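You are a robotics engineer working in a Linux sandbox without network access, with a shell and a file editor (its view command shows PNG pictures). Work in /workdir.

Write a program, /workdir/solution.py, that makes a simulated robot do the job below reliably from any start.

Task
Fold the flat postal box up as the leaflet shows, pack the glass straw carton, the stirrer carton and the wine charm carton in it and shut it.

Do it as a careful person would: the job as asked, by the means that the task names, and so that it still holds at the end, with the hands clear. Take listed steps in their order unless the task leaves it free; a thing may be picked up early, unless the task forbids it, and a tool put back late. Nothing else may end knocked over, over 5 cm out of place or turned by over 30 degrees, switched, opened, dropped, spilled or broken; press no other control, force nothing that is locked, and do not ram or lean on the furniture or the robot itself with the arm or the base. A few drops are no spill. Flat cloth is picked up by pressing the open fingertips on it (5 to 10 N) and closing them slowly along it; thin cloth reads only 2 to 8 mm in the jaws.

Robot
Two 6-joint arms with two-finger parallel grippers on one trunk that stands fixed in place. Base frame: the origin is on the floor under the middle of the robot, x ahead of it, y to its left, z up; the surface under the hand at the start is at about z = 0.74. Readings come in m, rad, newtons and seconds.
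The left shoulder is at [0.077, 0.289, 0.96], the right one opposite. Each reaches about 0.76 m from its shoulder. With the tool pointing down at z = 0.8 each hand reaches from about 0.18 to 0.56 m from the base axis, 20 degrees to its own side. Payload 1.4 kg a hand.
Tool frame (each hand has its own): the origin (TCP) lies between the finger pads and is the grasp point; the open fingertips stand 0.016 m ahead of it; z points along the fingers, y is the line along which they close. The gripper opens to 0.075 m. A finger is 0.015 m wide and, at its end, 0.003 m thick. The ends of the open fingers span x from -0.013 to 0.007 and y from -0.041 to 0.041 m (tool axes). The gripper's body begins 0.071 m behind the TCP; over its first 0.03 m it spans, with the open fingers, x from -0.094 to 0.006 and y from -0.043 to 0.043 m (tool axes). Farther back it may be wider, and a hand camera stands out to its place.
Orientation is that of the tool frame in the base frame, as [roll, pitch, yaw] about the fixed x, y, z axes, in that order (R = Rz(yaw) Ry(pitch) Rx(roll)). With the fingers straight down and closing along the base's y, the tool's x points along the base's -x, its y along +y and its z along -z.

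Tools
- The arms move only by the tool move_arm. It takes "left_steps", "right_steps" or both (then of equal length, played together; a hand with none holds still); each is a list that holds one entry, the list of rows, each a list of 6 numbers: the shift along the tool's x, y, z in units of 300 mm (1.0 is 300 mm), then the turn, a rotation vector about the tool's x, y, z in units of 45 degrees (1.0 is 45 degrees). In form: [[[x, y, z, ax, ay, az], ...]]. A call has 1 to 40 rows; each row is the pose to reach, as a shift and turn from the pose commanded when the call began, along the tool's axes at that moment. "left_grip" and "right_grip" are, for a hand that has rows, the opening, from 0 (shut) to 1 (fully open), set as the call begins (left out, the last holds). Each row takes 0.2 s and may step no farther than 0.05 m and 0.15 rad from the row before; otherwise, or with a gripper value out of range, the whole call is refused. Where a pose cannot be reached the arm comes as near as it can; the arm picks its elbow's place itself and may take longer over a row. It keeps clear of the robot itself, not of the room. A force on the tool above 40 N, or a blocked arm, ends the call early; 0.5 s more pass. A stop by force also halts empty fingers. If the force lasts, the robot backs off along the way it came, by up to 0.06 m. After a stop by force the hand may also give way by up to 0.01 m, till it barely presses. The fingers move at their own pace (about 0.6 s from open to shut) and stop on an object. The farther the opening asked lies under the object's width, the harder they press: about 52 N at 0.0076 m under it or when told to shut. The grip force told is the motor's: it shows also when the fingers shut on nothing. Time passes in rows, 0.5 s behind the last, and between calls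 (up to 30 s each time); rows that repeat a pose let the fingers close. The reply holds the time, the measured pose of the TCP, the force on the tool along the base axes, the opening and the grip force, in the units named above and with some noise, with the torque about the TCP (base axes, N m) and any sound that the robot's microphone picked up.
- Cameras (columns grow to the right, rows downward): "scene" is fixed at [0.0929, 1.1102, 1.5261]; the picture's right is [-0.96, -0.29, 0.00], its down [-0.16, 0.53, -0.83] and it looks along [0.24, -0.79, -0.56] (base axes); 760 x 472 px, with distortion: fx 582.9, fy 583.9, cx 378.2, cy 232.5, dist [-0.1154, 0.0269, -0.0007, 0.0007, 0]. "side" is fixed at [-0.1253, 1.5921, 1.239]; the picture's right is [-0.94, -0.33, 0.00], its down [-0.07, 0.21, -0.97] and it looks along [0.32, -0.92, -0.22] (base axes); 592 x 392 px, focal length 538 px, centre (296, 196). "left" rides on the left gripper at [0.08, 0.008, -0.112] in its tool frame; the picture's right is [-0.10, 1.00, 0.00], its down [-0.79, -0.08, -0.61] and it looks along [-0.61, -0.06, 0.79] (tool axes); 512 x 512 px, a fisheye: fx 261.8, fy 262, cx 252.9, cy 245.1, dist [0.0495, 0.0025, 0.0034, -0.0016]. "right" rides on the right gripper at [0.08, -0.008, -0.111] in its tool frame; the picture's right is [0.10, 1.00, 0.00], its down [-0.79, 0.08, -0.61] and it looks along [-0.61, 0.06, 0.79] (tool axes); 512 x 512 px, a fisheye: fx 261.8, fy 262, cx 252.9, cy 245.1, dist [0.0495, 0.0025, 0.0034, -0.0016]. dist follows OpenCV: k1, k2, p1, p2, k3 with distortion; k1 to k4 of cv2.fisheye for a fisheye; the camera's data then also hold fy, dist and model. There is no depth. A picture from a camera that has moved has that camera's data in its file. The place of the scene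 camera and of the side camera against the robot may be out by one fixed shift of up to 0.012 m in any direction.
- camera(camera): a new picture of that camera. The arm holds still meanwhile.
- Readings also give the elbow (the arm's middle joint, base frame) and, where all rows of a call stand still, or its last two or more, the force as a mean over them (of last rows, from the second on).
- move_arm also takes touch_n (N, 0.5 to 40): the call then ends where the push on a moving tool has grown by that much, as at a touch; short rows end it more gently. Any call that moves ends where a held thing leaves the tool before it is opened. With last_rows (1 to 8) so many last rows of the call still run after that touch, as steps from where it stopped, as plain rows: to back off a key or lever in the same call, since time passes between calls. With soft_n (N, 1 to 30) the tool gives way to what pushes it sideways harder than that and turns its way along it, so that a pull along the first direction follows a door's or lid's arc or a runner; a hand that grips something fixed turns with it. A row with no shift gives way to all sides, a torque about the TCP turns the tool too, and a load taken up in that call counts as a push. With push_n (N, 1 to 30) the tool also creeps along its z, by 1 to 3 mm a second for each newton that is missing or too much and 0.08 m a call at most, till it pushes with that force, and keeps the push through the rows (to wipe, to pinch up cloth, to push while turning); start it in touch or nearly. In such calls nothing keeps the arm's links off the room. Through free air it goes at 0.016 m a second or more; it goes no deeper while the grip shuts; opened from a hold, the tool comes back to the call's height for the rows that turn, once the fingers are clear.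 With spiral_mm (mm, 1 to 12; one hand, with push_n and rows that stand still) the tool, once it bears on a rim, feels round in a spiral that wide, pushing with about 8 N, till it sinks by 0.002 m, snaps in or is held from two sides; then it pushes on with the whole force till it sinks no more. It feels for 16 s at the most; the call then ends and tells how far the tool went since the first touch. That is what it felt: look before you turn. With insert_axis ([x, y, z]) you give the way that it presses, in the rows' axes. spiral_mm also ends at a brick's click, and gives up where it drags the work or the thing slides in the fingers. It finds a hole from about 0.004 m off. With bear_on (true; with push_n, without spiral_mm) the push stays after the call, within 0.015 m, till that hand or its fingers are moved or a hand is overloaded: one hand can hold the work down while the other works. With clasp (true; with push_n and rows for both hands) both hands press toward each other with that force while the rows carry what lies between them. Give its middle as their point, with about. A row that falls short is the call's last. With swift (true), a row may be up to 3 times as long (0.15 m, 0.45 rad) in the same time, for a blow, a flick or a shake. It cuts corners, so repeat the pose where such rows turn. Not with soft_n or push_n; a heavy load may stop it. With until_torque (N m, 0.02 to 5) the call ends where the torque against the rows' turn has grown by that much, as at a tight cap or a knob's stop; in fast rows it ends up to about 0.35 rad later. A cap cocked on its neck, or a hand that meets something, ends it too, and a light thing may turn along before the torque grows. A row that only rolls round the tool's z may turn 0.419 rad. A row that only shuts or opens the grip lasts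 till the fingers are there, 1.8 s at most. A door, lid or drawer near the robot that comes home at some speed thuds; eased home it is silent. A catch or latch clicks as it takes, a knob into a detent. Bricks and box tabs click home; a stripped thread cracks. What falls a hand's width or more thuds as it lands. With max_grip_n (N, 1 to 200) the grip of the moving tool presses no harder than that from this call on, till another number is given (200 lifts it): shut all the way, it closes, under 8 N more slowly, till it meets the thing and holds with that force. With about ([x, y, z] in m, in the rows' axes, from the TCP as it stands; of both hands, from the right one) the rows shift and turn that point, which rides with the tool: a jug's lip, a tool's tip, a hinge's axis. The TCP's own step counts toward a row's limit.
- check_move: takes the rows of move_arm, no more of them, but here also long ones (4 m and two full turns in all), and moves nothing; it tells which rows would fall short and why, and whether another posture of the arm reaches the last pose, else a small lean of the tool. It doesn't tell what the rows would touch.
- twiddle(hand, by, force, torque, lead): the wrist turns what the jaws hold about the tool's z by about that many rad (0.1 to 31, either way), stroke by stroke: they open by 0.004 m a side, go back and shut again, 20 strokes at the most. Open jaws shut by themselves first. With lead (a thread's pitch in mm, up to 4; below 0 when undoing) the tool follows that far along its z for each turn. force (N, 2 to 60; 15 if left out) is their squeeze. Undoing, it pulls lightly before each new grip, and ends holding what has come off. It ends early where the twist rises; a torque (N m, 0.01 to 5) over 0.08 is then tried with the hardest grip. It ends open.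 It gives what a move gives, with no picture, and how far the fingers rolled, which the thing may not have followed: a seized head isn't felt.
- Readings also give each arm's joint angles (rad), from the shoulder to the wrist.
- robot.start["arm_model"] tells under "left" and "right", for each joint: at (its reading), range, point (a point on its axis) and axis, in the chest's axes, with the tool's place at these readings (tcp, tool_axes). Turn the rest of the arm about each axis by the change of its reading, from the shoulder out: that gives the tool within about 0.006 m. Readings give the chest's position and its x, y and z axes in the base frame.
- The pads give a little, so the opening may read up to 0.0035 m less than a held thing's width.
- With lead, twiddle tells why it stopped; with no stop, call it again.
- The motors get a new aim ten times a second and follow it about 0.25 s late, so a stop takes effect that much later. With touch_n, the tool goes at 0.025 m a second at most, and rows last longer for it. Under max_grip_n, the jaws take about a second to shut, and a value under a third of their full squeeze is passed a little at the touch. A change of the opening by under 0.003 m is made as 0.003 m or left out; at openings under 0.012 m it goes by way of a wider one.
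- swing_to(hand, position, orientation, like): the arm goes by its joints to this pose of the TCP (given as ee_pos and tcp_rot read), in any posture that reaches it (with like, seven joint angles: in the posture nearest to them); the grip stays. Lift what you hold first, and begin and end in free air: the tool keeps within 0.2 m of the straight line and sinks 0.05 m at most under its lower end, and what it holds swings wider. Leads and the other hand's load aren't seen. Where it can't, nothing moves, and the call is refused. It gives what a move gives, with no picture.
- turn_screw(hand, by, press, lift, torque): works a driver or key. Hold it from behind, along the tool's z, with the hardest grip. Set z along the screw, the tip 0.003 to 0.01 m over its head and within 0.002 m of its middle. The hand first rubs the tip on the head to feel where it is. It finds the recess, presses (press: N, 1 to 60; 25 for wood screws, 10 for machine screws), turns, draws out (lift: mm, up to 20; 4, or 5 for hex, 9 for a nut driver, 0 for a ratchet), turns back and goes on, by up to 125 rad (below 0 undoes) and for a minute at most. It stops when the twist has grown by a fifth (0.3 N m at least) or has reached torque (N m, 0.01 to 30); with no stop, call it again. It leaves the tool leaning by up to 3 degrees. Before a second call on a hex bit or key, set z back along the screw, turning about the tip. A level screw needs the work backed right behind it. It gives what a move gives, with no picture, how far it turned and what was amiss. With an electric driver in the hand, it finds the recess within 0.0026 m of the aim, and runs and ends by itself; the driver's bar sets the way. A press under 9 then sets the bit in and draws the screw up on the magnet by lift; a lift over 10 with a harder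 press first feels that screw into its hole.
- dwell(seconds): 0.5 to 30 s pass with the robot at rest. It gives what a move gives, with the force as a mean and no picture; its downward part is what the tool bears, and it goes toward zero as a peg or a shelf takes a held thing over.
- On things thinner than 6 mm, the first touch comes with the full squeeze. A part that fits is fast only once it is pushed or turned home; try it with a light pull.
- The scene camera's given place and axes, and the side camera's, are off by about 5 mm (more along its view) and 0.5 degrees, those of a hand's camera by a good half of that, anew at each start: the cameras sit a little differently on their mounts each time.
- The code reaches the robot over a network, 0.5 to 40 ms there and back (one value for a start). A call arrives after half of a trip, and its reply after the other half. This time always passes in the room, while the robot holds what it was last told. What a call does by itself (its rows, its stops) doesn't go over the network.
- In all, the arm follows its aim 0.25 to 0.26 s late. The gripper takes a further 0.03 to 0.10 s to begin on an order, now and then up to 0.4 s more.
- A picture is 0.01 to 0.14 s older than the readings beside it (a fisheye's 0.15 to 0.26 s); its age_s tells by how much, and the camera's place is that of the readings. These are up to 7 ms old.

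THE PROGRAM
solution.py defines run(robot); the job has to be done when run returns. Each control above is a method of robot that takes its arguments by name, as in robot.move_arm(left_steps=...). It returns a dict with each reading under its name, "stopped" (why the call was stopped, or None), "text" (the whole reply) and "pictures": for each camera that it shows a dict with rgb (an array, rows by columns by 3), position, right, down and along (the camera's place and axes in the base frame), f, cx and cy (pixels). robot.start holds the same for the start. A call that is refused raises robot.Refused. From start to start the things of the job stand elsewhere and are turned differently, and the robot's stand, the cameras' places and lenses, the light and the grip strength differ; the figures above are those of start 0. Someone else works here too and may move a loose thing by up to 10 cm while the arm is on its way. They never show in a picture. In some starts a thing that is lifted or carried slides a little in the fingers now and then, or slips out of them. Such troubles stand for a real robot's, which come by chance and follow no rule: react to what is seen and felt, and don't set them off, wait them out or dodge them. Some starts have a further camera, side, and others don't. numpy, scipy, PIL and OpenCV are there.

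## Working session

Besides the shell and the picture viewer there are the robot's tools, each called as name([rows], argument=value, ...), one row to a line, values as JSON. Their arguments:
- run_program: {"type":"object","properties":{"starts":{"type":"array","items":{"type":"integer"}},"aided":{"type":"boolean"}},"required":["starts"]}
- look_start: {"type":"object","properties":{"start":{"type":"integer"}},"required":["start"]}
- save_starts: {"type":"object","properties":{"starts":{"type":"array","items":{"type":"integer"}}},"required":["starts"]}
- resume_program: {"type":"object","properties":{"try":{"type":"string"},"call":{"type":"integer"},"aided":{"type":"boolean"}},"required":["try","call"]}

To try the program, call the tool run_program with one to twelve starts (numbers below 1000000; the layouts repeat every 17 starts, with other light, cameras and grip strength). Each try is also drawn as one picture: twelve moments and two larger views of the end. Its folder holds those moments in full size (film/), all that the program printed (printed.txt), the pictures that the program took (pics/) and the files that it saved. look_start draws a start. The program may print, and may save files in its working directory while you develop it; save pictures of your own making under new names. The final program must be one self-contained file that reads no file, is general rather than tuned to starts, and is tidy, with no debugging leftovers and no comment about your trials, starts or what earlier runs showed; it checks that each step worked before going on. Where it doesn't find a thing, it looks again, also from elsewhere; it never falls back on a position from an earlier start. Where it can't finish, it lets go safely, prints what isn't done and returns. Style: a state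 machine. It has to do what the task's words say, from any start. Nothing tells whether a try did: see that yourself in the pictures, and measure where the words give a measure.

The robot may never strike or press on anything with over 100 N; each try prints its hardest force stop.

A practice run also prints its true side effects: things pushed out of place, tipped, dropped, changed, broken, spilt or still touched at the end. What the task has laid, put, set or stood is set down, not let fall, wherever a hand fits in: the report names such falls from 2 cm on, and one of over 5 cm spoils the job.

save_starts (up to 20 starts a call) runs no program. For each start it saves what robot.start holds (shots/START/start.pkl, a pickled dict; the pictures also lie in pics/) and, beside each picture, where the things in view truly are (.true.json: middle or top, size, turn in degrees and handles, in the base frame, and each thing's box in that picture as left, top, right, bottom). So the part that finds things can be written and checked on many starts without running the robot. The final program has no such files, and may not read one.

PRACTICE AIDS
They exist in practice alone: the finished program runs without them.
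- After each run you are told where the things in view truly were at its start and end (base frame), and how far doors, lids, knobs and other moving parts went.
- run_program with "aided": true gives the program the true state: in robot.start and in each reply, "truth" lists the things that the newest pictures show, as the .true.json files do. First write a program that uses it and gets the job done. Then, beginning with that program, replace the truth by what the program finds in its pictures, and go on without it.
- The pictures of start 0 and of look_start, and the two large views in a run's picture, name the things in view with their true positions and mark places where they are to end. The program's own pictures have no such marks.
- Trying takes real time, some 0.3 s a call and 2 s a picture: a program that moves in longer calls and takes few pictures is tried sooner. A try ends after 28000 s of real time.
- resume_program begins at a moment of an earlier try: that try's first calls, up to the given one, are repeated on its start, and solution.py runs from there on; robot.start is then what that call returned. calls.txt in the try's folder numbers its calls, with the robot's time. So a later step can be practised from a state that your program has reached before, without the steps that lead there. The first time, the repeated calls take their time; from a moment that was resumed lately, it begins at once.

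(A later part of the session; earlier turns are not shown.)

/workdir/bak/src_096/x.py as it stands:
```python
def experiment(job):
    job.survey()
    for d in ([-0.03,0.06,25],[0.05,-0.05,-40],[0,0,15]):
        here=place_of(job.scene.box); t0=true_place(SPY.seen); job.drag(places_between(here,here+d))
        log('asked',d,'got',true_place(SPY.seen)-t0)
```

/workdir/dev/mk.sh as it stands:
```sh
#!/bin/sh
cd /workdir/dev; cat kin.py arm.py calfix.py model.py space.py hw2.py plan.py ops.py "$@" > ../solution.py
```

```bash
cd /workdir/src; ls -la; cat mk.sh; cat x.py; wc -l *.py
```

```text
total 360
drwxr-xr-x  2 agent agent  4096 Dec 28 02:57 .
drwxr-xr-x 12 agent agent  4096 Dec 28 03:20 ..
-rw-r--r--  1 agent agent  3428 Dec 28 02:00 a_geometry.py
-rw-r--r--  1 agent agent  7413 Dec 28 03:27 aid.py
-rw-r--r--  1 agent agent  5363 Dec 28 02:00 aid_old.py
-rw-r--r--  1 agent agent 11769 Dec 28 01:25 b_arm.py
-rw-r--r--  1 agent agent  4764 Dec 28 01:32 c_box.py
-rw-r--r--  1 agent agent  7274 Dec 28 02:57 d1_camera.py
-rw-r--r--  1 agent agent  8781 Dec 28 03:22 d2_edges.py
-rw-r--r--  1 agent agent 13747 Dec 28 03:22 d3_tracker.py
-rw-r--r--  1 agent agent  9012 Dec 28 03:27 d4_scene.py
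-rw-r--r--  1 agent agent  2913 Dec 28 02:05 d_room.py
-rw-r--r--  1 agent agent  8842 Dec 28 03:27 e2_eyes.py
-rw-r--r--  1 agent agent 11245 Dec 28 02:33 e_motion.py
-rw-r--r--  1 agent agent 11576 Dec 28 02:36 f_planner.py
-rw-r--r--  1 agent agent   560 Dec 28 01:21 forces.py
-rw-r--r--  1 agent agent 22819 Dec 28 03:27 g_steps.py
-rw-r--r--  1 agent agent 20449 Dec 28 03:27 h_job.py
-rw-r--r--  1 agent agent  2023 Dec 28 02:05 ld.py
-rw-r--r--  1 agent agent   871 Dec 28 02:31 lg.py
-rwxr-xr-x  1 agent agent   386 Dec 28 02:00 mk.sh
-rw-r--r--  1 agent agent   616 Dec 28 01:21 mont.py
-rw-r--r--  1 agent agent   754 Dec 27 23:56 off.py
-rw-r--r--  1 agent agent   897 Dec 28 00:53 rec.py
-rw-r--r--  1 agent agent  1557 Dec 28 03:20 rp.py
-rw-r--r--  1 agent agent  1541 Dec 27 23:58 stub.py
-rw-r--r--  1 agent agent   148 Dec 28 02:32 sub.py
-rw-r--r--  1 agent agent  1198 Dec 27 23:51 t0.py
-rw-r--r--  1 agent agent  1233 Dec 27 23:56 t1.py
-rw-r--r--  1 agent agent   684 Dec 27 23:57 t2.py
-rw-r--r--  1 agent agent   511 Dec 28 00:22 t3.py
-rw-r--r--  1 agent agent   970 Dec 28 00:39 t4.py
-rw-r--r--  1 agent agent   504 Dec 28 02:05 t5.py
-rw-r--r--  1 agent agent  1193 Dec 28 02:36 t6.py
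-rw-r--r--  1 agent agent   800 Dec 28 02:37 t7.py
-rw-r--r--  1 agent agent  1567 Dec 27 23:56 truth.py
-rw-r--r--  1 agent agent   158 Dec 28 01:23 v1.py
-rw-r--r--  1 agent agent   326 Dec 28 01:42 v10.py
-rw-r--r--  1 agent agent  2290 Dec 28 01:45 v11.py
-rw-r--r--  1 agent agent   276 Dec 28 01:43 v12.py
-rw-r--r--  1 agent agent   516 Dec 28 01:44 v13.py
-rw-r--r--  1 agent agent   871 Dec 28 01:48 v14.py
-rw-r--r--  1 agent agent   856 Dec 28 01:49 v15.py
-rw-r--r--  1 agent agent   500 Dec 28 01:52 v16.py
-rw-r--r--  1 agent agent   634 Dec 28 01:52 v17.py
-rw-r--r--  1 agent agent  1423 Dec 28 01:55 v18.py
-rw-r--r--  1 agent agent   301 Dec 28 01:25 v2.py
-rw-r--r--  1 agent agent   537 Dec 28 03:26 v20.py
-rw-r--r--  1 agent agent   770 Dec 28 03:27 v21.py
-rw-r--r--  1 agent agent   860 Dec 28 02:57 v22.py
-rw-r--r--  1 agent agent   625 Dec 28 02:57 v23.py
-rw-r--r--  1 agent agent  1425 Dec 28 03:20 v24.py
-rw-r--r--  1 agent agent   923 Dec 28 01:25 v3.py
-rw-r--r--  1 agent agent  1336 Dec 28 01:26 v4.py
-rw-r--r--  1 agent agent  2547 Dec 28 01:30 v5.py
-rw-r--r--  1 agent agent  1802 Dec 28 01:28 v6.py
-rw-r--r--  1 agent agent   636 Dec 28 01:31 v7.py
-rw-r--r--  1 agent agent   855 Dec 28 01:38 v8.py
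-rw-r--r--  1 agent agent   556 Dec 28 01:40 v9.py
-rw-r--r--  1 agent agent   514 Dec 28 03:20 variants.py
-rw-r--r--  1 agent agent  2433 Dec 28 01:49 voff.py
-rw-r--r--  1 agent agent    26 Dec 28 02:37 x.py
#!/bin/sh
# mk.sh [extra dev files]
cd /workdir/src
python3 - "$@" <<'P'
import sys
parts='a_geometry b_arm c_box d1_camera d2_edges d3_tracker d_room d4_scene e_motion f_planner g_steps e2_eyes h_job'.split()
text='\n\n\n'.join(open(f).read().strip('\n') for f in [p+'.py' for p in parts]+sys.argv[1:])+'\n'
compile(text,'solution.py','exec'); open('../solution.py','w').write(text)
P
RESUME=('095_start0',884)
   126 a_geometry.py
   111 aid.py
    78 aid_old.py
   247 b_arm.py
   101 c_box.py
   155 d1_camera.py
   151 d2_edges.py
   260 d3_tracker.py
   170 d4_scene.py
    54 d_room.py
   179 e2_eyes.py
   223 e_motion.py
   218 f_planner.py
     6 forces.py
   408 g_steps.py
   442 h_job.py
    30 ld.py
    14 lg.py
     8 mont.py
    13 off.py
    10 rec.py
    28 rp.py
    21 stub.py
     2 sub.py
    16 t0.py
    20 t1.py
    11 t2.py
     9 t3.py
    16 t4.py
     9 t5.py
    22 t6.py
    11 t7.py
    19 truth.py
     3 v1.py
     5 v10.py
    37 v11.py
     6 v12.py
     8 v13.py
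    11 v14.py
    12 v15.py
     8 v16.py
    12 v17.py
    19 v18.py
     7 v2.py
     9 v20.py
    13 v21.py
    12 v22.py
    11 v23.py
    23 v24.py
    12 v3.py
    22 v4.py
    34 v5.py
    22 v6.py
     8 v7.py
    12 v8.py
     7 v9.py
     5 variants.py
    40 voff.py
     1 x.py
  3547 total
```

```bash
cd /workdir/src; cat h_job.py
```

```text
# ======================================================================== the job

UNDONE = {'survey': 'the blank was not found', 'fold_sides': 'the sides are not folded up',
          'fold_ears': 'the ears are not folded in', 'fold_front': 'the front wall is not rolled over the ears',
          'latch_front': 'its tabs are not home', 'fold_wings': "the lid's wings are not folded",
          'fold_back': 'the back wall is not raised', 'fold_flap': "the lid's flap is not folded",
          'pack': 'the cartons are not all packed', 'shut': 'the lid is not shut', 'finish': 'the hands are not clear'}
LIFTED = 17.5       # from this angle on, a fingertip gets under the edge of a side or a wing


class Job:
    """The state machine. Each state checks what is seen, does one step if need be, and names the next state."""

    def __init__(self, robot):
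        self.scene = Scene(robot.start)
        self.hands = Hands(robot, self.scene)
        self.eyes = Eyes(self.hands, self.scene)
        self.tracker, self.tries = self.scene.tracker, Counter()
        self.stage, self.last_step, self.handled = self.survey, None, ()

    @property
    def angles(self):
        return self.scene.angles

    # ---- the states

    def survey(self):
        self.eyes.survey()
        return self.fold_sides

    def fold_sides(self):
        waiting = [name for name in SIDES if self.angles[name] < 84]
        if not waiting:
            return self.fold_ears
        name = max(waiting, key=self.ease) if len(waiting) > 1 else waiting[0]
        step = self.lift_edge if self.too_low(name) else self.sweep
        step(name)
        return self.fold_sides

    def fold_ears(self):
        for name in EARS:
            if self.angles[name] < 88:
                self.bend(name, partial(ear_bending, name))
                return self.fold_ears
        return self.fold_front

    def fold_front(self):
        if self.angles['front'] > 80 and self.angles['top'] + self.angles['inner'] > 165:
            return self.latch_front
        if self.angles['front'] < 9:
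            self.bend('front', front_tipping)
        else:
            self.roll_front()
        return self.fold_front

    def latch_front(self):
        presses = self.tries['seating the front wall']
        if presses and self.hands.heard.count('click') >= 2 or presses > 2:
            return self.fold_wings
        self.seat_front()
        return self.fold_front

    def fold_wings(self):
        for name in WINGS:
            if self.angles[name] < 90:
                step = self.lift_edge if self.too_low(name) else self.sweep
                step(name)
                return self.fold_wings
        return self.fold_back

    def fold_back(self):
        if self.angles['back'] > 25:
            return self.fold_flap
        self.raise_back()
        return self.fold_back

    def fold_flap(self):
        if self.angles['flap'] > 75:
            return self.pack
        self.bend('flap', flap_bending)
        return self.fold_flap

    def pack(self):
        for carton in self.scene.cartons:
            if carton.berth is None:
                self.pack_carton(carton)
                return self.pack
        return self.shut

    def shut(self):
        if self.angles['back'] + self.angles['lid'] > 173:
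            return self.finish
        self.shut_lid()
        return self.shut

    def finish(self):
        for hand in SIDE:
            self.hands.park(hand)

    def recover(self):
        """Let go, get clear and see anew what the last step has done."""
        self.count('getting over troubles', 30)
        self.get_clear()
        if self.stage != self.survey:
            self.tracker.expect({name: self.angles[name] + self.angles['inner'] * (name == 'top') for name in self.handled})
            if self.tracker.lost:
                self.eyes.find_box()
            self.eyes.inspect()
        self.handled = ()
        return self.stage

    def give_up(self):
        with suppress(Trouble):
            self.get_clear()
            self.finish()
        names = list(UNDONE)
        print('Not done:', '; '.join(UNDONE[name] for name in names[names.index(self.stage.__name__):]) + '.')

    def run(self):
        state = self.survey
        while state:
            if state.__name__ in UNDONE:
                self.stage = state
            try:
                state = state()
            except Trouble as trouble:
                print(f'In state {state.__name__}: {trouble}.')
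                state = self.give_up if isinstance(trouble, Hopeless) else self.recover

    # ---- what all steps share

    def count(self, what, most):
        self.tries[what] += 1
        if self.tries[what] > most:
            raise Hopeless(f'{what} did not work')

    def too_low(self, name):
        """Whether a panel's edge has to be lifted further before a finger gets under it."""
        if self.last_step == f'folding {name}':
            return self.angles[name] < LIFTED + 9
        return self.angles[name] < LIFTED - 0.8 * max(self.tries[f'lifting {name}'] - 3, 0)

    def begin(self, what, most, make_step, handled):
        """Plan a step and take up its stances; returns the plan, the working hand and its path."""
        self.count(what, most)
        plan = self.prepare(make_step)
        hand, path = self.engage(plan)
        self.last_step, self.handled = what, handled
        return plan, hand, path

    def get_clear(self):
        """Set down what is carried, let go of the card and draw the hands back from it."""
        scene, hands = self.scene, self.hands
        for hand, arm in scene.arms.items():
            if scene.carried and arm.grip == 0 and arm.opening > 0.01:
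                self.put_back(hand)
            if (panel_gaps(gripper_balls(arm.tool, arm.opening), scene.panels).min() < 0.03 or arm.point[2] < TABLE + 0.05):
                way = way_of(arm.tool)
                hands.move({hand: [way.shifted(UP * 0.002)]})
                if arm.opening > arm.grip + 0.001 or arm.opening > 0.03:
                    hands.grip(hand, min(arm.opening + 0.022, WIDE))
                hands.move({hand: [way.withdrawn(0.03), way.withdrawn(0.04).shifted(UP * 0.05)]}, step=0.015)
        if scene.carried:
            scene.carried.carton.pose, scene.carried = None, None

    def prepare(self, make_step):
        """Plan a step; slide the box to a better place first if it cannot be done well where the box lies."""
        for slides_left in (3, 2, 1, 0):
            step = make_step(self.angles)
            plan = step.plan(self.scene.box, self.scene.room)
            worth = plan.score - 4 * effort(step.home, place_of(self.scene.box)) if plan else -np.inf
            grips = worth < 0.7 and slides_left and self.handles()
            places = better_place(step, self.scene, worth + 0.4) if grips else None
            slide = None if places is None else best_slide(grips, places, self.scene)
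            if not slide:
                break
            self.slide(*slide)
        if not plan:
            raise Trouble('the arms do not reach the box')
        return plan

    def hover(self, stance):
        """Go to the first stop of a stance and look from there; returns its path for what was seen."""
        first = next(iter(stance.path(self.scene).values()))[0]
        self.hands.travel(stance.hand, first.way, first.opening)
        self.eyes.confirm(stance.hand)
        return stance.path(self.scene)

    def engage(self, plan):
        """Set the holding hand on the box, if there is one, and bring the working one over its work."""
        if plan.holder:
            self.hands.park(plan.worker.hand)
            self.hands.press(plan.holder.hand, self.hover(plan.holder)['hold'][0].way)
        else:
            self.hands.park(OTHER[plan.worker.hand])
        return plan.worker.hand, self.hover(plan.worker)

    def release(self, plan, expected):
        """Take the holding hand off, and see to what angles the panels have sprung back."""
        if plan.holder:
            self.hands.lift(plan.holder.hand)
        self.handled = ()
        self.tracker.expect(expected)
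        self.eyes.inspect()

    def take(self, hand, path, force=200):
        self.hands.move({hand: ways_of(path['near'])}, step=0.012)
        self.hands.grip(hand, 0, force)
        if not 0.0008 < self.hands[hand].opening < 0.005:
            raise Trouble('the jaws missed the card')

    def let_go(self, hand, path):
        self.hands.move({hand: ways_of(path['ease'])}, step=0.012)
        self.hands.grip(hand, path['ease'][0].opening)
        self.hands.move({hand: ways_of(path['leave'])}, step=0.015)

    # ---- the steps

    def handles(self):
        """The grips by which the box can be slid from where it lies, or None."""
        names = [name for name in SIDES if self.angles[name] > LIFTED - 3]
        grips = names and handle_grips(names, self.angles)
        return grips if grips and grips.best(self.scene.box, self.scene.room) > -np.inf else None

    def ease(self, name):
        """How well a side can be lifted where the blank lies, and then be folded or serve as a handle."""
        box, room, lifted = self.scene.box, self.scene.room, {**self.angles, name: max(self.angles[name], 20)}
        plans = edge_lifting(name, self.angles).plan(box, room), sweeping(name, lifted).plan(box, room)
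        lift, sweep = (plan.score if plan else -9 for plan in plans)
        return lift + max(sweep, handle_grips([name], lifted).best(box, room)) + min(self.angles[name], 20) / 5

    def slide(self, stance, places):
        self.count('sliding the box', 30)
        hand, path = self.engage(Plan(0, stance, None))
        self.take(hand, path)
        name, grip = stance.option.detail, path['work'][-1].way.shifted().within(inverse(self.scene.box))
        ways, self.handled = [grip.within(box) for box in on_table(places)], [name]
        try:
            self.hands.move({hand: [way.shifted(UP * 0.003) for way in ways] + ways[-1:]}, step=0.015, turn=0.08)
        finally:
            self.tracker.put(place_of(self.hands[hand].tool @ inverse(grip.tool)))
        self.let_go(hand, stance.path(self.scene))
        self.release(Plan(0, stance, None), {name: path['leave'][0].angles[name]})

    def lift_edge(self, name):
        plan, hand, _ = self.begin(f'lifting {name}', 14, partial(edge_lifting, name), [name])
        hands, lift, rest = self.hands, plan.worker.option.detail, max(self.angles[name], 0)

        def way(*arguments, **more):
            return lift.way(inside, *arguments, **more).within(self.scene.box)

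        inside = lift.inside(0.069, rest)
        above = [way(-2.4, WIDE).shifted(UP * height) for height in (0.012, 0.005, 0.001)]
        hands.move({hand: above + [way(-2.4, WIDE, 2, -1), way(-2.4, WIDE, 14, -2)]})
        hands.grip(hand, 0, 5)
        if hands[hand].opening > 0.05:
            inside = lift.inside(hands[hand].opening, rest)
            for count, (angle, roll, opening, up) in enumerate(lift.rows(inside, rest)):
                pull = np.interp(angle, [25, 50], [6, 1.8])
                hands.move({hand: [way(roll, opening, 24 * plan.worker.share, up, pull)]}, {hand: 0},
                           max_grip_n=11 + 0.4 * (count % 2))
                if hands[hand].opening < opening - 0.012:
                    hands.grip(hand, 0.9 * WIDE)
                    break
            else:
                hands.wait(3)
        else:
            angle, roll = rest, -2.4
        hands.move({hand: [way(roll, WIDE, 3)]}, {hand: WIDE}, max_grip_n=200)
        hands.move({hand: [way(roll, WIDE), way(roll / 2, WIDE).shifted(UP * 0.06)]})
        self.release(plan, {name: max(rest_after(angle), rest)})

    def sweep(self, name):
        plan, hand, path = self.begin(f'folding {name}', 5, partial(sweeping, name), with_children(name))
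        hands, expected = self.hands, {part: self.angles[part] for part in with_children(name)}
        hands.move({hand: ways_of(path['near'], path['work'][:1])}, step=0.008)
        if not hands.push_round(hand, path['work'], name):
            hands.lift(hand)
        else:
            if path['bear']:
                self.bear_down(hand, name, ways_of(path['bear']))
            else:
                hands.wait(6)
            back = [stop.way.shifted() for stop in path['work'][-2::-1] if stop.angles[name] > 90 - 10 * (name in WINGS)]
            hands.move({hand: back + [back[-1].shifted(UP * 0.06)]})
            expected = {**dict.fromkeys(expected, -37), name: 91 if name in SIDES else 99}
        self.release(plan, expected)

    def bear_down(self, hand, name, ways):
        """Keep a side folded over for a while, with the force that keeps the fingertip on the last way."""
        crease, outward, _, _ = hinge(name, {})

        def angle(point):
            lever = apply(inverse(self.scene.box), point) - crease
            return azimuth([lever @ outward, lever[2]]) % 360

        share, end = 0.9, self.hands.time + 11
        self.hands.move({hand: ways[:1]}, step=0.008)
        while self.hands.time < end:
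            self.hands.move({hand: [ways[-1].pushing(ways[-1].force * share)]})
            share = np.clip(share + 0.04 * (angle(ways[-1].point) + 3 - angle(self.hands[hand].point)), 0.3, 1.25)

    def bend(self, name, make_step):
        plan, hand, path = self.begin(f'bending {name}', 6, make_step, [name])
        self.take(hand, path)
        self.hands.move({hand: ways_of(path['work'])}, step=0.012, turn=0.08)
        self.hands.wait(8)
        self.let_go(hand, path)
        self.release(plan, {name: path['leave'][0].angles[name]})

    def roll_front(self):
        plan, hand, path = self.begin('rolling the front wall', 4, rolling, ['front', 'top'])
        hands = self.hands
        for stop in path['near'] + path['work']:
            hands.move({hand: [stop.way]}, {hand: stop.opening}, step=0.008)
        hands.follow(hand, path['roll'], lambda stop: (0 if stop.way.torque.any() else 0.025, 0.008, 0.025), 0.005)
        last, box = path['roll'][-1].way.within(inverse(self.scene.box)), self.scene.box

        def astride(opening):
            at = TIP - Y * np.sign(last.axes[0, 1]) * opening / 2
            return Way([-0.0781, last.point[1], 0.003], last.axes, -UP * 5, at).within(box)

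        hands.move({hand: [astride(0.04)]}, step=0.005)
        hands.lift(plan.holder.hand, 0.03)
        for opening in (0.03, 0.02, 0.012):
            hands.move({hand: [astride(opening)]}, {hand: opening}, step=0.005)
        for force in (20, 30):
            hands.grip(hand, 0, force)
        hands.wait(3)
        all_layers = 0.006 < hands[hand].opening < 0.013
        hands.move({hand: [Way(hands[hand].point + UP * 0.002, hands[hand].way.axes, at=hands[hand].way.at)]})
        hands.grip(hand, 0.016)
        hands.grip(hand, 0.05)
        hands.lift(hand, 0.085)
        self.tracker.put(place_of(box) + box[:3, 0] * 0.005)
        if all_layers:
            self.tracker.assume({'top': 80, 'inner': 100, 'ear_lf': 90, 'ear_rf': 90})
            self.release(plan._replace(holder=None), {'front': 90})
        if self.angles['front'] < 80 or not all_layers:
            self.release(plan._replace(holder=None), {'front': 50, 'top': 15, 'ear_lf': 95, 'ear_rf': 95})

    def seat_front(self):
        plan, hand, path = self.begin('seating the front wall', 6, seating, ['front'])
        self.hands.press(hand, path['hold'][0].way)
        self.hands.wait(2)
        self.hands.lift(hand)
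        self.tracker.assume({'top': 86, 'inner': 94}, 1)
        self.release(plan, {'front': 90})

    def raise_back(self):
        plan, hand, path = self.begin('raising the back wall', 5, back_raising, ['back', 'lid'])
        self.take(hand, path, 12)
        if self.hands.push_round(hand, path['work'], 'back', step=0.015, keep=0.8, most=4):
            self.hands.wait(6)
        self.let_go(hand, path)
        self.release(plan, {'back': 33, 'lid': -1})

    def carton_grips(self, carton):
        """The hand that takes a carton best, and its grips with their merits."""
        choices, best = picking(carton, self.scene), (-np.inf, None, [])
        for hand in SIDE if choices else ():
            fits = choices.fits(hand, self.scene.box, self.scene.room, 30)
            scores = rating(fits.merits, fits.rooms) - 1.5
            if scores.max(initial=-np.inf) > best[0]:
                best = scores.max(), hand, [(choices.options[n].detail, score) for n, score in zip(fits.numbers, scores)]
        return best[1:]

    def pack_carton(self, carton):
        """Take a carton to its slot. One that has fallen into the box stays there if it cannot be taken."""
        scene, hands, what = self.scene, self.hands, f'packing the {carton.name}'
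        self.count(what, 8)
        if carton.pose is None:
            self.eyes.find_carton(carton)
        hand, grips = self.carton_grips(carton)
        if scene.in_box(carton) and (not grips or self.tries[what] > 4):
            carton.berth = inverse(scene.box) @ carton.pose
            return
        if not grips:
            carton.pose = None
            raise Trouble(f'no hand reaches the {carton.name}')
        plan = self.prepare(partial(placing, hand, carton, grips, scene.bed(carton)))
        grip, opening = plan.worker.option.detail
        self.pick(hand, carton, grip, opening)
        hands.travel(hand, plan.worker.path(scene)['hover'][0].way)
        scene.see_grip(self.eyes.confirm(hand))
        self.set_down(hand, plan.worker.path(scene)['work'][0].way.tool @ inverse(grip.tool))
        carton.berth = inverse(scene.box) @ carton.pose
        self.eyes.check_packed()

    def pick(self, hand, carton, grip, opening):
        hands = self.hands
        hands.park(OTHER[hand])
        hands.travel(hand, grip.within(carton.pose).shifted(UP * 0.08), opening)
        self.eyes.confirm_carton(hand, carton)
        way = grip.within(carton.pose)
        hands.move({hand: [way.shifted(UP * 0.03), way.shifted(UP * 0.012)]})
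        hands.move({hand: [way]}, step=0.004)
        hands.grip(hand, 0, 20)
        if abs(hands[hand].opening - carton.size[1]) > 0.005:
            raise Trouble(f'the jaws missed the {carton.name}')
        self.scene.pick_up(carton, grip)
        hands.move({hand: [way.shifted(UP * 0.01), way.shifted(UP * 0.08)]}, step=0.015)

    def set_down(self, hand, goal):
        """Lower the carried carton to that pose till it rests, and let it go."""
        (carton, grip, _), hands = self.scene.carried, self.hands
        way = grip.within(goal)
        hands.move({hand: [way.shifted(UP * height) for height in (0.08, 0.04, 0.008)]}, step=0.012)
        hands.move({hand: [way, way.pushing(-UP * 3)]}, step=0.004)
        if hands[hand].point[2] > way.point[2] + 0.012:
            raise Trouble(f'the {carton.name} has caught on something')
        carton.pose, self.scene.carried = goal, None
        hands.grip(hand, carton.size[1] + 0.005)
        hands.move({hand: [way.shifted(UP * 0.03), way.shifted(UP * 0.08)]}, step=0.012)

    def put_back(self, hand):
        carton, grip, _ = self.scene.carried
        self.hands.move({hand: [way_of(self.hands[hand].tool).shifted(UP * 0.04)]})
        self.hands.travel(hand, grip.within(carton.pose).shifted(UP * 0.08))
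        self.set_down(hand, carton.pose)
        self.scene.note_cartons()

    def shut_lid(self):
        for hand in SIDE:
            self.hands.grip(hand, max(self.hands[hand].grip, 0.022))
        plan, hand, path = self.begin('shutting the lid', 4, shutting, ['back', 'lid', 'flap'])
        hands, guide = self.hands, plan.holder.hand
        hands.move({hand: ways_of(path['near'], path['work'][:1])}, step=0.008)
        hands.follow(hand, path['work'][1:], lambda stop: (0.012, 0.01, 0.012), 0.01)
        hands.follow(hand, path['tuck'], lambda stop: (0.012, 0.01, 0.025))
        way, away = hands[guide].way, -self.scene.box[:3, 0]
        shifts = NOTHING, UP * 0.004, UP * 0.01 + away * 0.02, UP * 0.04 + away * 0.06
        hands.move({guide: [way.shifted(shift) for shift in shifts]}, step=0.01)
        hands.follow(hand, path['alone'], lambda stop: (0.012, 0.01, 0.025))
        hands.move({hand: [path['alone'][-1].way.pushing(-UP * 9)]})
        hands.wait(5)
        hands.lift(hand, 0.1)
        self.release(plan._replace(holder=None), {'back': 88, 'lid': 93, 'flap': 87})


def run(robot):
    Job(robot).run()
```

```bash
cd /workdir/src; cat a_geometry.py b_arm.py c_box.py
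```

```text
"""Fold a flat postal box, pack three cartons in it and shut it.

The parts, in their order: geometry, the arms, the model of the box, sight, motion,
the planner, the steps that it chooses among, and the state machine that does the job.
Lengths are in metres and forces in newtons; joints are in radians, other angles in degrees.
"""
import re
from collections import Counter, defaultdict, namedtuple
from contextlib import suppress
from copy import copy
from functools import cached_property, lru_cache, partial
from itertools import product

import cv2
import numpy as np
from scipy import ndimage
from scipy.spatial.distance import cdist
from scipy.spatial.transform import Rotation
from scipy.stats import siegelslopes

# ======================================================================== geometry

X, Y, UP = np.eye(3)
NOTHING = np.zeros(3)
TABLE = 0.74


class Trouble(Exception):
    """A step cannot go on as it was planned."""


class Hopeless(Trouble):
    """A step has been tried as often as makes sense."""


def norm(vectors):
    return np.sqrt(np.square(vectors).sum(-1))


def dot(a, b):
    return (a * b).sum(-1)


def unit(vectors):
    return vectors / norm(vectors)[..., None]


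def cross(a, b):
    a, b = np.asarray(a), np.asarray(b)
    return a[..., [1, 2, 0]] * b[..., [2, 0, 1]] - a[..., [2, 0, 1]] * b[..., [1, 2, 0]]


def rotation(vector):
    return cv2.Rodrigues(np.array(vector, float))[0]


def rotation_vector(axes):
    return cv2.Rodrigues(np.array(axes))[0].ravel()


def about(axis, degrees):
    return rotation(axis * np.radians(degrees))


def spin(axis, radians):
    """Rotations about the coordinate axis with that number, for an array of angles."""
    i, j = (axis + 1) % 3, (axis + 2) % 3
    axes = np.zeros(np.shape(radians) + (3, 3))
    axes[..., axis, axis] = 1
    axes[..., i, i] = axes[..., j, j] = np.cos(radians)
    axes[..., j, i] = np.sin(radians)
    axes[..., i, j] = -axes[..., j, i]
    return axes


def pose(point, axes=np.eye(3)):
    matrix = np.zeros(np.shape(point)[:-1] + (4, 4))
    matrix[..., :3, :3], matrix[..., :3, 3], matrix[..., 3, 3] = axes, point, 1
    return matrix


def nudge(change):
    """The pose that is given as a shift and a rotation vector."""
    return pose(change[:3], rotation(change[3:]))


def inverse(matrix):
    return np.linalg.inv(matrix)


def apply(matrix, points):
    """Carry one point or a list of points by a pose, or by each of an array of poses."""
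    points = np.asarray(points, float)
    origin = matrix[..., :3, 3] if points.ndim == 1 else matrix[..., None, :3, 3]
    return points @ matrix[..., :3, :3].swapaxes(-1, -2) + origin


def frame(z, x):
    z = unit(z)
    x = unit(x - z * (x @ z))
    return np.column_stack([x, cross(z, x), z])


def on_table(place):
    """The pose of what lies on the table at (x, y, heading)."""
    place = np.asarray(place, float)
    return pose(place * [1, 1, 0] + UP * TABLE, spin(2, np.radians(place[..., 2])))


def azimuth(direction):
    return np.degrees(np.arctan2(direction[1], direction[0]))


def wrap(degrees):
    return (degrees + 180) % 360 - 180


def place_of(matrix):
    return np.array([matrix[0, 3], matrix[1, 3], azimuth(matrix[:3, 0])])


def effort(start, goals):
    """How far the outer parts of the box have to go between places."""
    return np.hypot(norm((goals - start)[..., :2]), np.radians(wrap((goals - start)[..., 2])) * 0.2)


# ======================================================================== the arms

SIDE = {'left': 1, 'right': -1}
OTHER = {'left': 'right', 'right': 'left'}
SHOULDER = {hand: np.array([0.06, 0.3 * side, 0.96]) for hand, side in SIDE.items()}
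LIMITS = np.array([[-2.58, -1.535, 0.035, -1.535, 0.035, -2.059],
                   [3.01, 2.059, 3.054, 1.535, 3.106, 2.059]])
UPPER_ARM, FOREARM, WRIST = 0.264, np.array([0.245, 0, 0.06]), 0.074
FLANGE, TOOL = about(Y, 90), np.array([0.044, 0, 0.1663])
TIP = np.array([0, 0, 0.015])
WIDE = 0.075
DOWN = frame(-UP, -X)

STIFFNESS = np.array([80, 80, 80, 11, 10.5, 10])            # N m per rad that the command is ahead
DRAG = np.array([4.5, 12.5, 9, 8, 8.5, 6]) * 1e-3           # rad by which friction keeps a joint behind
FLEX = np.array([1.5, 0.7, 0.7, 4.3, 2.8, 3]) * 1e-3        # rad per N m that the readings do not show
PLAY = np.array([3.3, 0.6, 0, 0.2, 1.1, 0.4]) * 1e-3        # rad of backlash
MASSES = np.array([1.3, 0.9, 0.45, 0.35, 0.65])

# An arm's faults: the zeros of its joints, then shift and turn of its shoulder and of its camera's mount.
USUAL_FAULTS = np.r_[np.zeros(8), -0.002, -0.002, -0.015, np.zeros(7)]
FAULT_SPREAD = np.r_[8, 14, 10, 33, 26, 30, 9, 3, 3, 4, 5, 2, 3, 2, 3, 5, 5, 5] * 1e-3

Links = namedtuple('Links', 'shoulder elbow wrist centre wrist_axes tool')


def limit_margin(joints):
    return np.minimum(joints - LIMITS[0], LIMITS[1] - joints).min(-1)


def solve_arm(hand, tool):
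    """The joints for tool poses, and how far these are from a limit (below 0: out of reach)."""
    side, axes = SIDE[hand], tool[..., :3, :3]
    centre = tool[..., :3, 3] - axes @ TOOL - SHOULDER[hand]
    swing = np.arctan2(centre[..., 1], centre[..., 0])
    local = spin(2, -swing) @ axes @ FLANGE.T
    pitch = (np.arctan2(-local[..., 2, 0], local[..., 0, 0]) + np.pi / 2) % (2 * np.pi) - np.pi / 2
    yaw = np.arcsin(np.clip(local[..., 1, 0], -1, 1))
    roll = np.arctan2(-local[..., 1, 2], local[..., 1, 1])
    out = norm(centre[..., :2]) - 0.02 - WRIST * np.cos(pitch)
    up = centre[..., 2] + WRIST * np.sin(pitch)
    span, forearm = np.hypot(out, up), norm(FOREARM)
    bend = np.arccos(np.clip((span ** 2 - UPPER_ARM ** 2 - forearm ** 2) / (2 * UPPER_ARM * forearm), -1, 1))
    lift = np.arctan2(out, up) - np.arctan2(forearm * np.sin(bend), UPPER_ARM + forearm * np.cos(bend))
    elbow = bend + np.arctan2(FOREARM[2], FOREARM[0])
    joints = np.stack([-side * swing, lift, elbow, pitch - lift - elbow + np.pi / 2,
                       np.pi / 2 + side * yaw, -side * roll], -1)
    return joints, np.minimum(limit_margin(joints), (UPPER_ARM + forearm - 0.009 - span) * 10)


def links_at(hand, joints):
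    side = SIDE[hand]
    swing, lift, elbow, pitch, yaw, roll = np.moveaxis(joints, -1, 0)
    base = spin(2, -side * swing)
    forearm = base @ spin(1, lift + elbow - np.pi / 2)
    wrist_axes = forearm @ spin(1, pitch)
    axes = wrist_axes @ spin(2, side * (yaw - np.pi / 2)) @ spin(0, -side * roll) @ FLANGE
    shoulder = SHOULDER[hand] + base[..., 0] * 0.02
    elbow = shoulder + (base @ spin(1, lift))[..., 2] * UPPER_ARM
    wrist = elbow + forearm @ FOREARM
    centre = wrist + wrist_axes[..., 0] * WRIST
    return Links(shoulder, elbow, wrist, centre, wrist_axes, pose(centre + axes @ TOOL, axes))


def joint_lines(hand, links):
    """The axes of the six joints, and a point on each."""
    side, level = SIDE[hand], links.wrist_axes[..., 1]
    axes = -side * UP, level, level, level, side * links.wrist_axes[..., 2], -side * links.tool[..., :3, 2]
    points = SHOULDER[hand], links.shoulder, links.elbow, links.wrist, links.centre, links.centre
    return np.stack(np.broadcast_arrays(*axes), -2), np.stack(np.broadcast_arrays(*points), -2)


def jacobian(hand, joints):
    """One row for each joint: the shift and the turn that it gives the tool."""
    links = links_at(hand, joints)
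    axes, points = joint_lines(hand, links)
    return np.concatenate([cross(axes, links.tool[..., None, :3, 3] - points), axes], -1)


def weight_torques(hand, joints):
    links = links_at(hand, joints)
    axes, points = joint_lines(hand, links)
    middles = np.vstack([(points[1:4] + points[2:5]) / 2, links.centre + links.tool[:3, 2] * 0.02,
                         apply(links.tool, [-0.038, 0, -0.09])])
    levers = np.array([MASSES[j:] @ (middles[j:] - points[j + 1]) for j in range(5)])
    return np.r_[0, (cross(levers, -9.81 * UP) * axes[1:]).sum(1)]


def shoulder_fault(hand, faults):
    turn = rotation(faults[9:12])
    return pose(SHOULDER[hand] + faults[6:9] - turn @ SHOULDER[hand], turn)


def true_tool(hand, faults, joints):
    return shoulder_fault(hand, faults) @ links_at(hand, joints + faults[:6]).tool


def _gripper_balls():
    """Rows of x, y, z, radius, and the side to which the ball goes as the jaws open."""
    balls = []
    for z, thickness, belly, count in ((0.013, 0.003, -0.005, 2), (0, 0.005, -0.016, 2), (-0.018, 0.009, -0.031, 3),
                                       (-0.038, 0.016, -0.048, 4), (-0.056, 0.024, -0.05, 3)):
        radius = thickness / 2
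        balls += [(x, side * radius, z, radius, side)
                  for x in np.linspace(belly + radius, 0.007 - radius, count) for side in (1, -1)]
    balls += [(x, y, -0.085, 0.019, 0) for x in (-0.078, -0.044, -0.01) for y in (-0.028, 0, 0.028)]
    balls += [(-0.044, 0, -0.12, 0.033, 0), (-0.044, 0, -0.16, 0.036, 0), (0.01, 0, -0.122, 0.012, 0),
              (0.04, 0, -0.122, 0.012, 0), (0.085, 0, -0.118, 0.024, 0)]
    return np.array(balls)


# For keeping clear, an arm is a set of balls: first the fingers, then the rest of the gripper, then the links.
GRIPPER = _gripper_balls()
FINGERS = np.count_nonzero(GRIPPER[:, 4])
RADII = np.r_[GRIPPER[:, 3], 0.035, 0.036, 0.04, [0.036] * 5, [0.045] * 4]
BULK = np.r_[0:FINGERS:3, FINGERS:len(RADII)]


def gripper_balls(tool, opening):
    return apply(tool, GRIPPER[:, :3] + np.multiply.outer(opening / 2, GRIPPER[:, 4:] * Y))


def arm_balls(hand, joints, opening):
    shoulder, elbow, wrist, centre, wrist_axes, tool = links_at(hand, joints)
    knee = elbow + 0.03 * unit(elbow - (shoulder + wrist) / 2)
    balls = [centre + wrist_axes[..., 2] * 0.05, (wrist + centre) / 2 + wrist_axes[..., 2] * 0.03, wrist]
    balls += [wrist + (knee - wrist) * share for share in np.linspace(0.15, 0.95, 5)]
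    balls += [elbow + (shoulder - elbow) * share for share in np.linspace(0, 0.6, 4)]
    return np.concatenate([gripper_balls(tool, opening), np.stack(balls, -2)], -2)


def apart(arms, others):
    """The gap between each arm of `arms` (..., balls, 3) and the nearest of all the `others`."""
    balls, others = arms[..., BULK, :], others[..., BULK, :].reshape(-1, 3)
    gaps = cdist(balls.reshape(-1, 3), others) - np.resize(RADII[BULK], len(others))
    return (gaps.min(1).reshape(balls.shape[:-1]) - RADII[BULK]).min(-1)


class Way:
    """The tool's point `at` stands at `point`, with the tool's `axes`, and pushes with `force` and `torque`."""

    def __init__(self, point, axes, force=NOTHING, at=TIP, torque=NOTHING):
        self.point, self.axes, self.force, self.at, self.torque = np.array(point, float), axes, force, at, torque

    @property
    def tool(self):
        return pose(self.point - self.axes @ self.at, self.axes)

    @property
    def wrench(self):
        return np.concatenate([self.force, cross(self.axes @ self.at, self.force) + self.torque])

    def within(self, matrix):
        axes = matrix[:3, :3]
        return Way(apply(matrix, self.point), axes @ self.axes, axes @ self.force, self.at, axes @ self.torque)

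    def shifted(self, shift=NOTHING):
        """This way, shifted and without its push."""
        return Way(self.point + shift, self.axes, at=self.at)

    def pushing(self, force):
        return Way(self.point, self.axes, force, self.at)

    def adjusted(self, shift, force=NOTHING):
        return Way(self.point + shift, self.axes, self.force + force, self.at, self.torque)

    def withdrawn(self, distance):
        return self.shifted(-self.axes[:, 2] * distance)

    def toward(self, goal, share):
        point = apply(self.tool, goal.at)
        torque = self.torque + cross(self.point - point, self.force)
        axes = rotation(rotation_vector(goal.axes @ self.axes.T) * share) @ self.axes
        return Way(point + (goal.point - point) * share, axes, self.force + (goal.force - self.force) * share,
                   goal.at, torque + (goal.torque - torque) * share)

    def steps_to(self, goal, step, turn):
        """Ways up to the goal, of which none is far from the last or pushes much harder."""
        ramp = 1 if norm(self.force) < 1.5 and norm(goal.force) < 4.5 else 2.5
        count = max(1, norm(goal.point - apply(self.tool, goal.at)) / step, norm(goal.force - self.force) / ramp,
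                    norm(goal.tool[:3, 3] - self.tool[:3, 3]) / 0.03,
                    norm(rotation_vector(goal.axes @ self.axes.T)) / turn)
        count = int(np.ceil(count - 1e-6))
        return [self.toward(goal, (k + 1) / count) for k in range(count)]


def way_of(tool):
    return Way(apply(tool, TIP), tool[:3, :3])


class Arm:
    """Where an arm truly is, and what has to be commanded to bring it somewhere."""

    def __init__(self, hand, reply):
        self.hand, self.faults = hand, USUAL_FAULTS.copy()
        self.sense, self.grip = np.zeros(6), WIDE
        self.read(reply)
        self.forget_aim()

    def read(self, reply):
        axes = Rotation.from_euler('xyz', reply[self.hand + '_tcp_rot']).as_matrix()
        self.reading = pose(reply[self.hand + '_ee_pos'], axes)
        self.joints = solve_arm(self.hand, self.reading)[0]
        self.opening = reply[self.hand + '_opening']

    def forget_aim(self):
        """Take the readings for the command, as the robot does after a stop."""
        self.command, self.aimed, self.torques, self.adrift = self.reading, self.joints, np.zeros(6), True
        self.way = way_of(self.tool)

    @property
    def bent_joints(self):
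        return self.joints + FLEX * (weight_torques(self.hand, self.joints) - self.torques) - PLAY * self.sense

    @property
    def tool(self):
        return true_tool(self.hand, self.faults, self.bent_joints)

    @property
    def point(self):
        """Where the point of the tool that is being steered has got to."""
        return apply(self.tool, self.way.at)

    @property
    def balls(self):
        """The arm as it stands and as it is commanded: the robot keeps the other arm clear of both."""
        return arm_balls(self.hand, solve_arm(self.hand, np.array([self.way.tool, self.command]))[0], self.opening)

    @property
    def true_balls(self):
        balls = arm_balls(self.hand, self.bent_joints + self.faults[:6], self.opening)
        return apply(shoulder_fault(self.hand, self.faults), balls)

    def camera_correction(self, faults):
        """What carries the hand camera's pose, as it is given, to the true one."""
        return true_tool(self.hand, faults, self.bent_joints) @ nudge(faults[12:]) @ inverse(self.reading)

    def aim(self, way, sense=None):
        """The pose to command for a way; it makes up for the arm's faults, friction and give."""
        joints = solve_arm(self.hand, inverse(shoulder_fault(self.hand, self.faults)) @ way.tool)[0] - self.faults[:6]
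        self.torques = jacobian(self.hand, joints) @ way.wrench
        joints = joints - FLEX * (weight_torques(self.hand, joints) - self.torques)
        self.sense = np.clip(self.sense + ((joints - self.aimed) / 0.002 if sense is None else sense), -1, 1)
        self.aimed, self.way = joints, way
        return links_at(self.hand, joints + (DRAG + PLAY) * self.sense + self.torques / STIFFNESS).tool


# ======================================================================== the box
# The box's frame lies under the middle of its floor: x points to the lid, y to the left side, z up.
# A panel is given as it lies in the flat blank; its angle counts from there, toward the inside.
# The floor's own angle tips the whole box over its front crease.

CARD = 0.003
Panel = namedtuple('Panel', 'parent crease axis outline')
Hinge = namedtuple('Hinge', 'point outward normal axis')


def _panels():
    def mirrored(points):
        return [(x, -y) for x, y in points][::-1]

    def whole(half):
        return half + mirrored(half)

    side = [(-0.0732, 0.1015), (0.0732, 0.1015), (0.0732, 0.1548), (-0.0732, 0.1548)]
    back_ear = [(0.0732, 0.1035), (0.132, 0.1035), (0.132, 0.1425), (0.112, 0.1535), (0.0732, 0.1535)]
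    front_ear = [(-x, y) for x, y in back_ear][::-1]
    wing = [(0.134, 0.097), (0.266, 0.097), (0.249, 0.142), (0.187, 0.142), (0.171, 0.135), (0.156, 0.125),
            (0.143, 0.112)]
    inner = [(-0.1363, 0.0985), (-0.188, 0.0975), (-0.188, 0.074), (-0.191, 0.072), (-0.191, 0.042), (-0.188, 0.04)]
    table = {
        'floor': (None, (-0.0766, 0), -Y, whole([(0.0766, 0.1015), (-0.0766, 0.1015)])),
        'side_l': ('floor', (0, 0.1015), X, side),
        'side_r': ('floor', (0, -0.1015), -X, mirrored(side)),
        'ear_lf': ('side_l', (-0.0732, 0), Y, front_ear),
        'ear_rf': ('side_r', (-0.0732, 0), Y, mirrored(front_ear)),
        'ear_lb': ('side_l', (0.0732, 0), -Y, back_ear),
        'ear_rb': ('side_r', (0.0732, 0), -Y, mirrored(back_ear)),
        'front': ('floor', (-0.0766, 0), Y, whole([(-0.0766, 0.1025), (-0.1296, 0.1025)])),
        'top': ('front', (-0.1296, 0), Y, whole([(-0.1296, 0.0985), (-0.1363, 0.0985)])),
        'inner': ('top', (-0.1363, 0), Y, whole(inner)),
        'back': ('floor', (0.0766, 0), -Y, whole([(0.1297, 0.1015), (0.0766, 0.1015)])),
        'lid': ('back', (0.1297, 0), -Y, whole([(0.273, 0.097), (0.1297, 0.097)])),
        'wing_l': ('lid', (0, 0.097), X, wing),
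        'wing_r': ('lid', (0, -0.097), -X, mirrored(wing)),
        'flap': ('lid', (0.273, 0), -Y, whole([(0.318, 0.079), (0.273, 0.091)])),
    }
    return {name: Panel(parent, np.array([*crease, CARD / 2]), axis, np.array(outline))
            for name, (parent, crease, axis, outline) in table.items()}


PANELS = _panels()
NUMBER = {name: number for number, name in enumerate(PANELS)}
HINGES = list(PANELS)[1:]
SIDES, WINGS = ('side_l', 'side_r'), ('wing_l', 'wing_r')
EARS = ('ear_lf', 'ear_rf', 'ear_lb', 'ear_rb')
FRONT_WALL = ('front', 'top', 'inner')
PANEL_LOW = np.array([[*panel.outline.min(0), 0] for panel in PANELS.values()])
PANEL_HIGH = np.array([[*panel.outline.max(0), CARD] for panel in PANELS.values()])


def panel_poses(angles):
    """For each panel, the pose that carries it from the flat blank to its place in the box's frame."""
    return _panel_poses(tuple(angles.get(name, 0) for name in PANELS))


@lru_cache(4000)
def _panel_poses(angles):
    poses = []
    for panel, angle in zip(PANELS.values(), angles):
        turn, parent = about(panel.axis, angle), poses[NUMBER[panel.parent]] if panel.parent else np.eye(4)
        poses.append(parent @ pose(panel.crease - turn @ panel.crease, turn))
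    return np.array(poses)


def panel_pose(name, angles):
    return panel_poses(angles)[NUMBER[name]]


def hinge(name, angles):
    """A point of a panel's crease, the way from there to its free edge, its inner normal and its axis."""
    matrix, panel = panel_pose(name, angles), PANELS[name]
    axis, normal = matrix[:3, :3] @ panel.axis, matrix[:3, 2]
    return Hinge(apply(matrix, panel.crease), cross(normal, axis), normal, axis)


def with_children(name):
    return [name] + [member for child in HINGES if PANELS[child].parent == name for member in with_children(child)]


def panel_gaps(points, poses):
    """How far points (..., n, 3) are from each of the panels at poses (..., panels, 4, 4): (..., panels, n)."""
    local = (points[..., None, :, :] - poses[..., None, :3, 3]) @ poses[..., :3, :3]
    beyond = np.maximum(PANEL_LOW[:, None] - local, local - PANEL_HIGH[:, None])
    return norm(np.maximum(beyond, 0)) + np.minimum(beyond.max(-1), 0)


def outline_points(angles):
    """Points round all the panels, in the box's frame."""
    points = []
    for panel, matrix in zip(PANELS.values(), panel_poses(angles)):
        for a, b in zip(panel.outline, np.roll(panel.outline, -1, 0)):
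            line = np.linspace(a, b, int(norm(b - a) / 0.04) + 1, endpoint=False)
            points.append(apply(matrix, np.c_[line, np.zeros(len(line))]))
    points = np.vstack(points)
    return points[np.unique(np.round(points / 0.012), axis=0, return_index=True)[1]]
```

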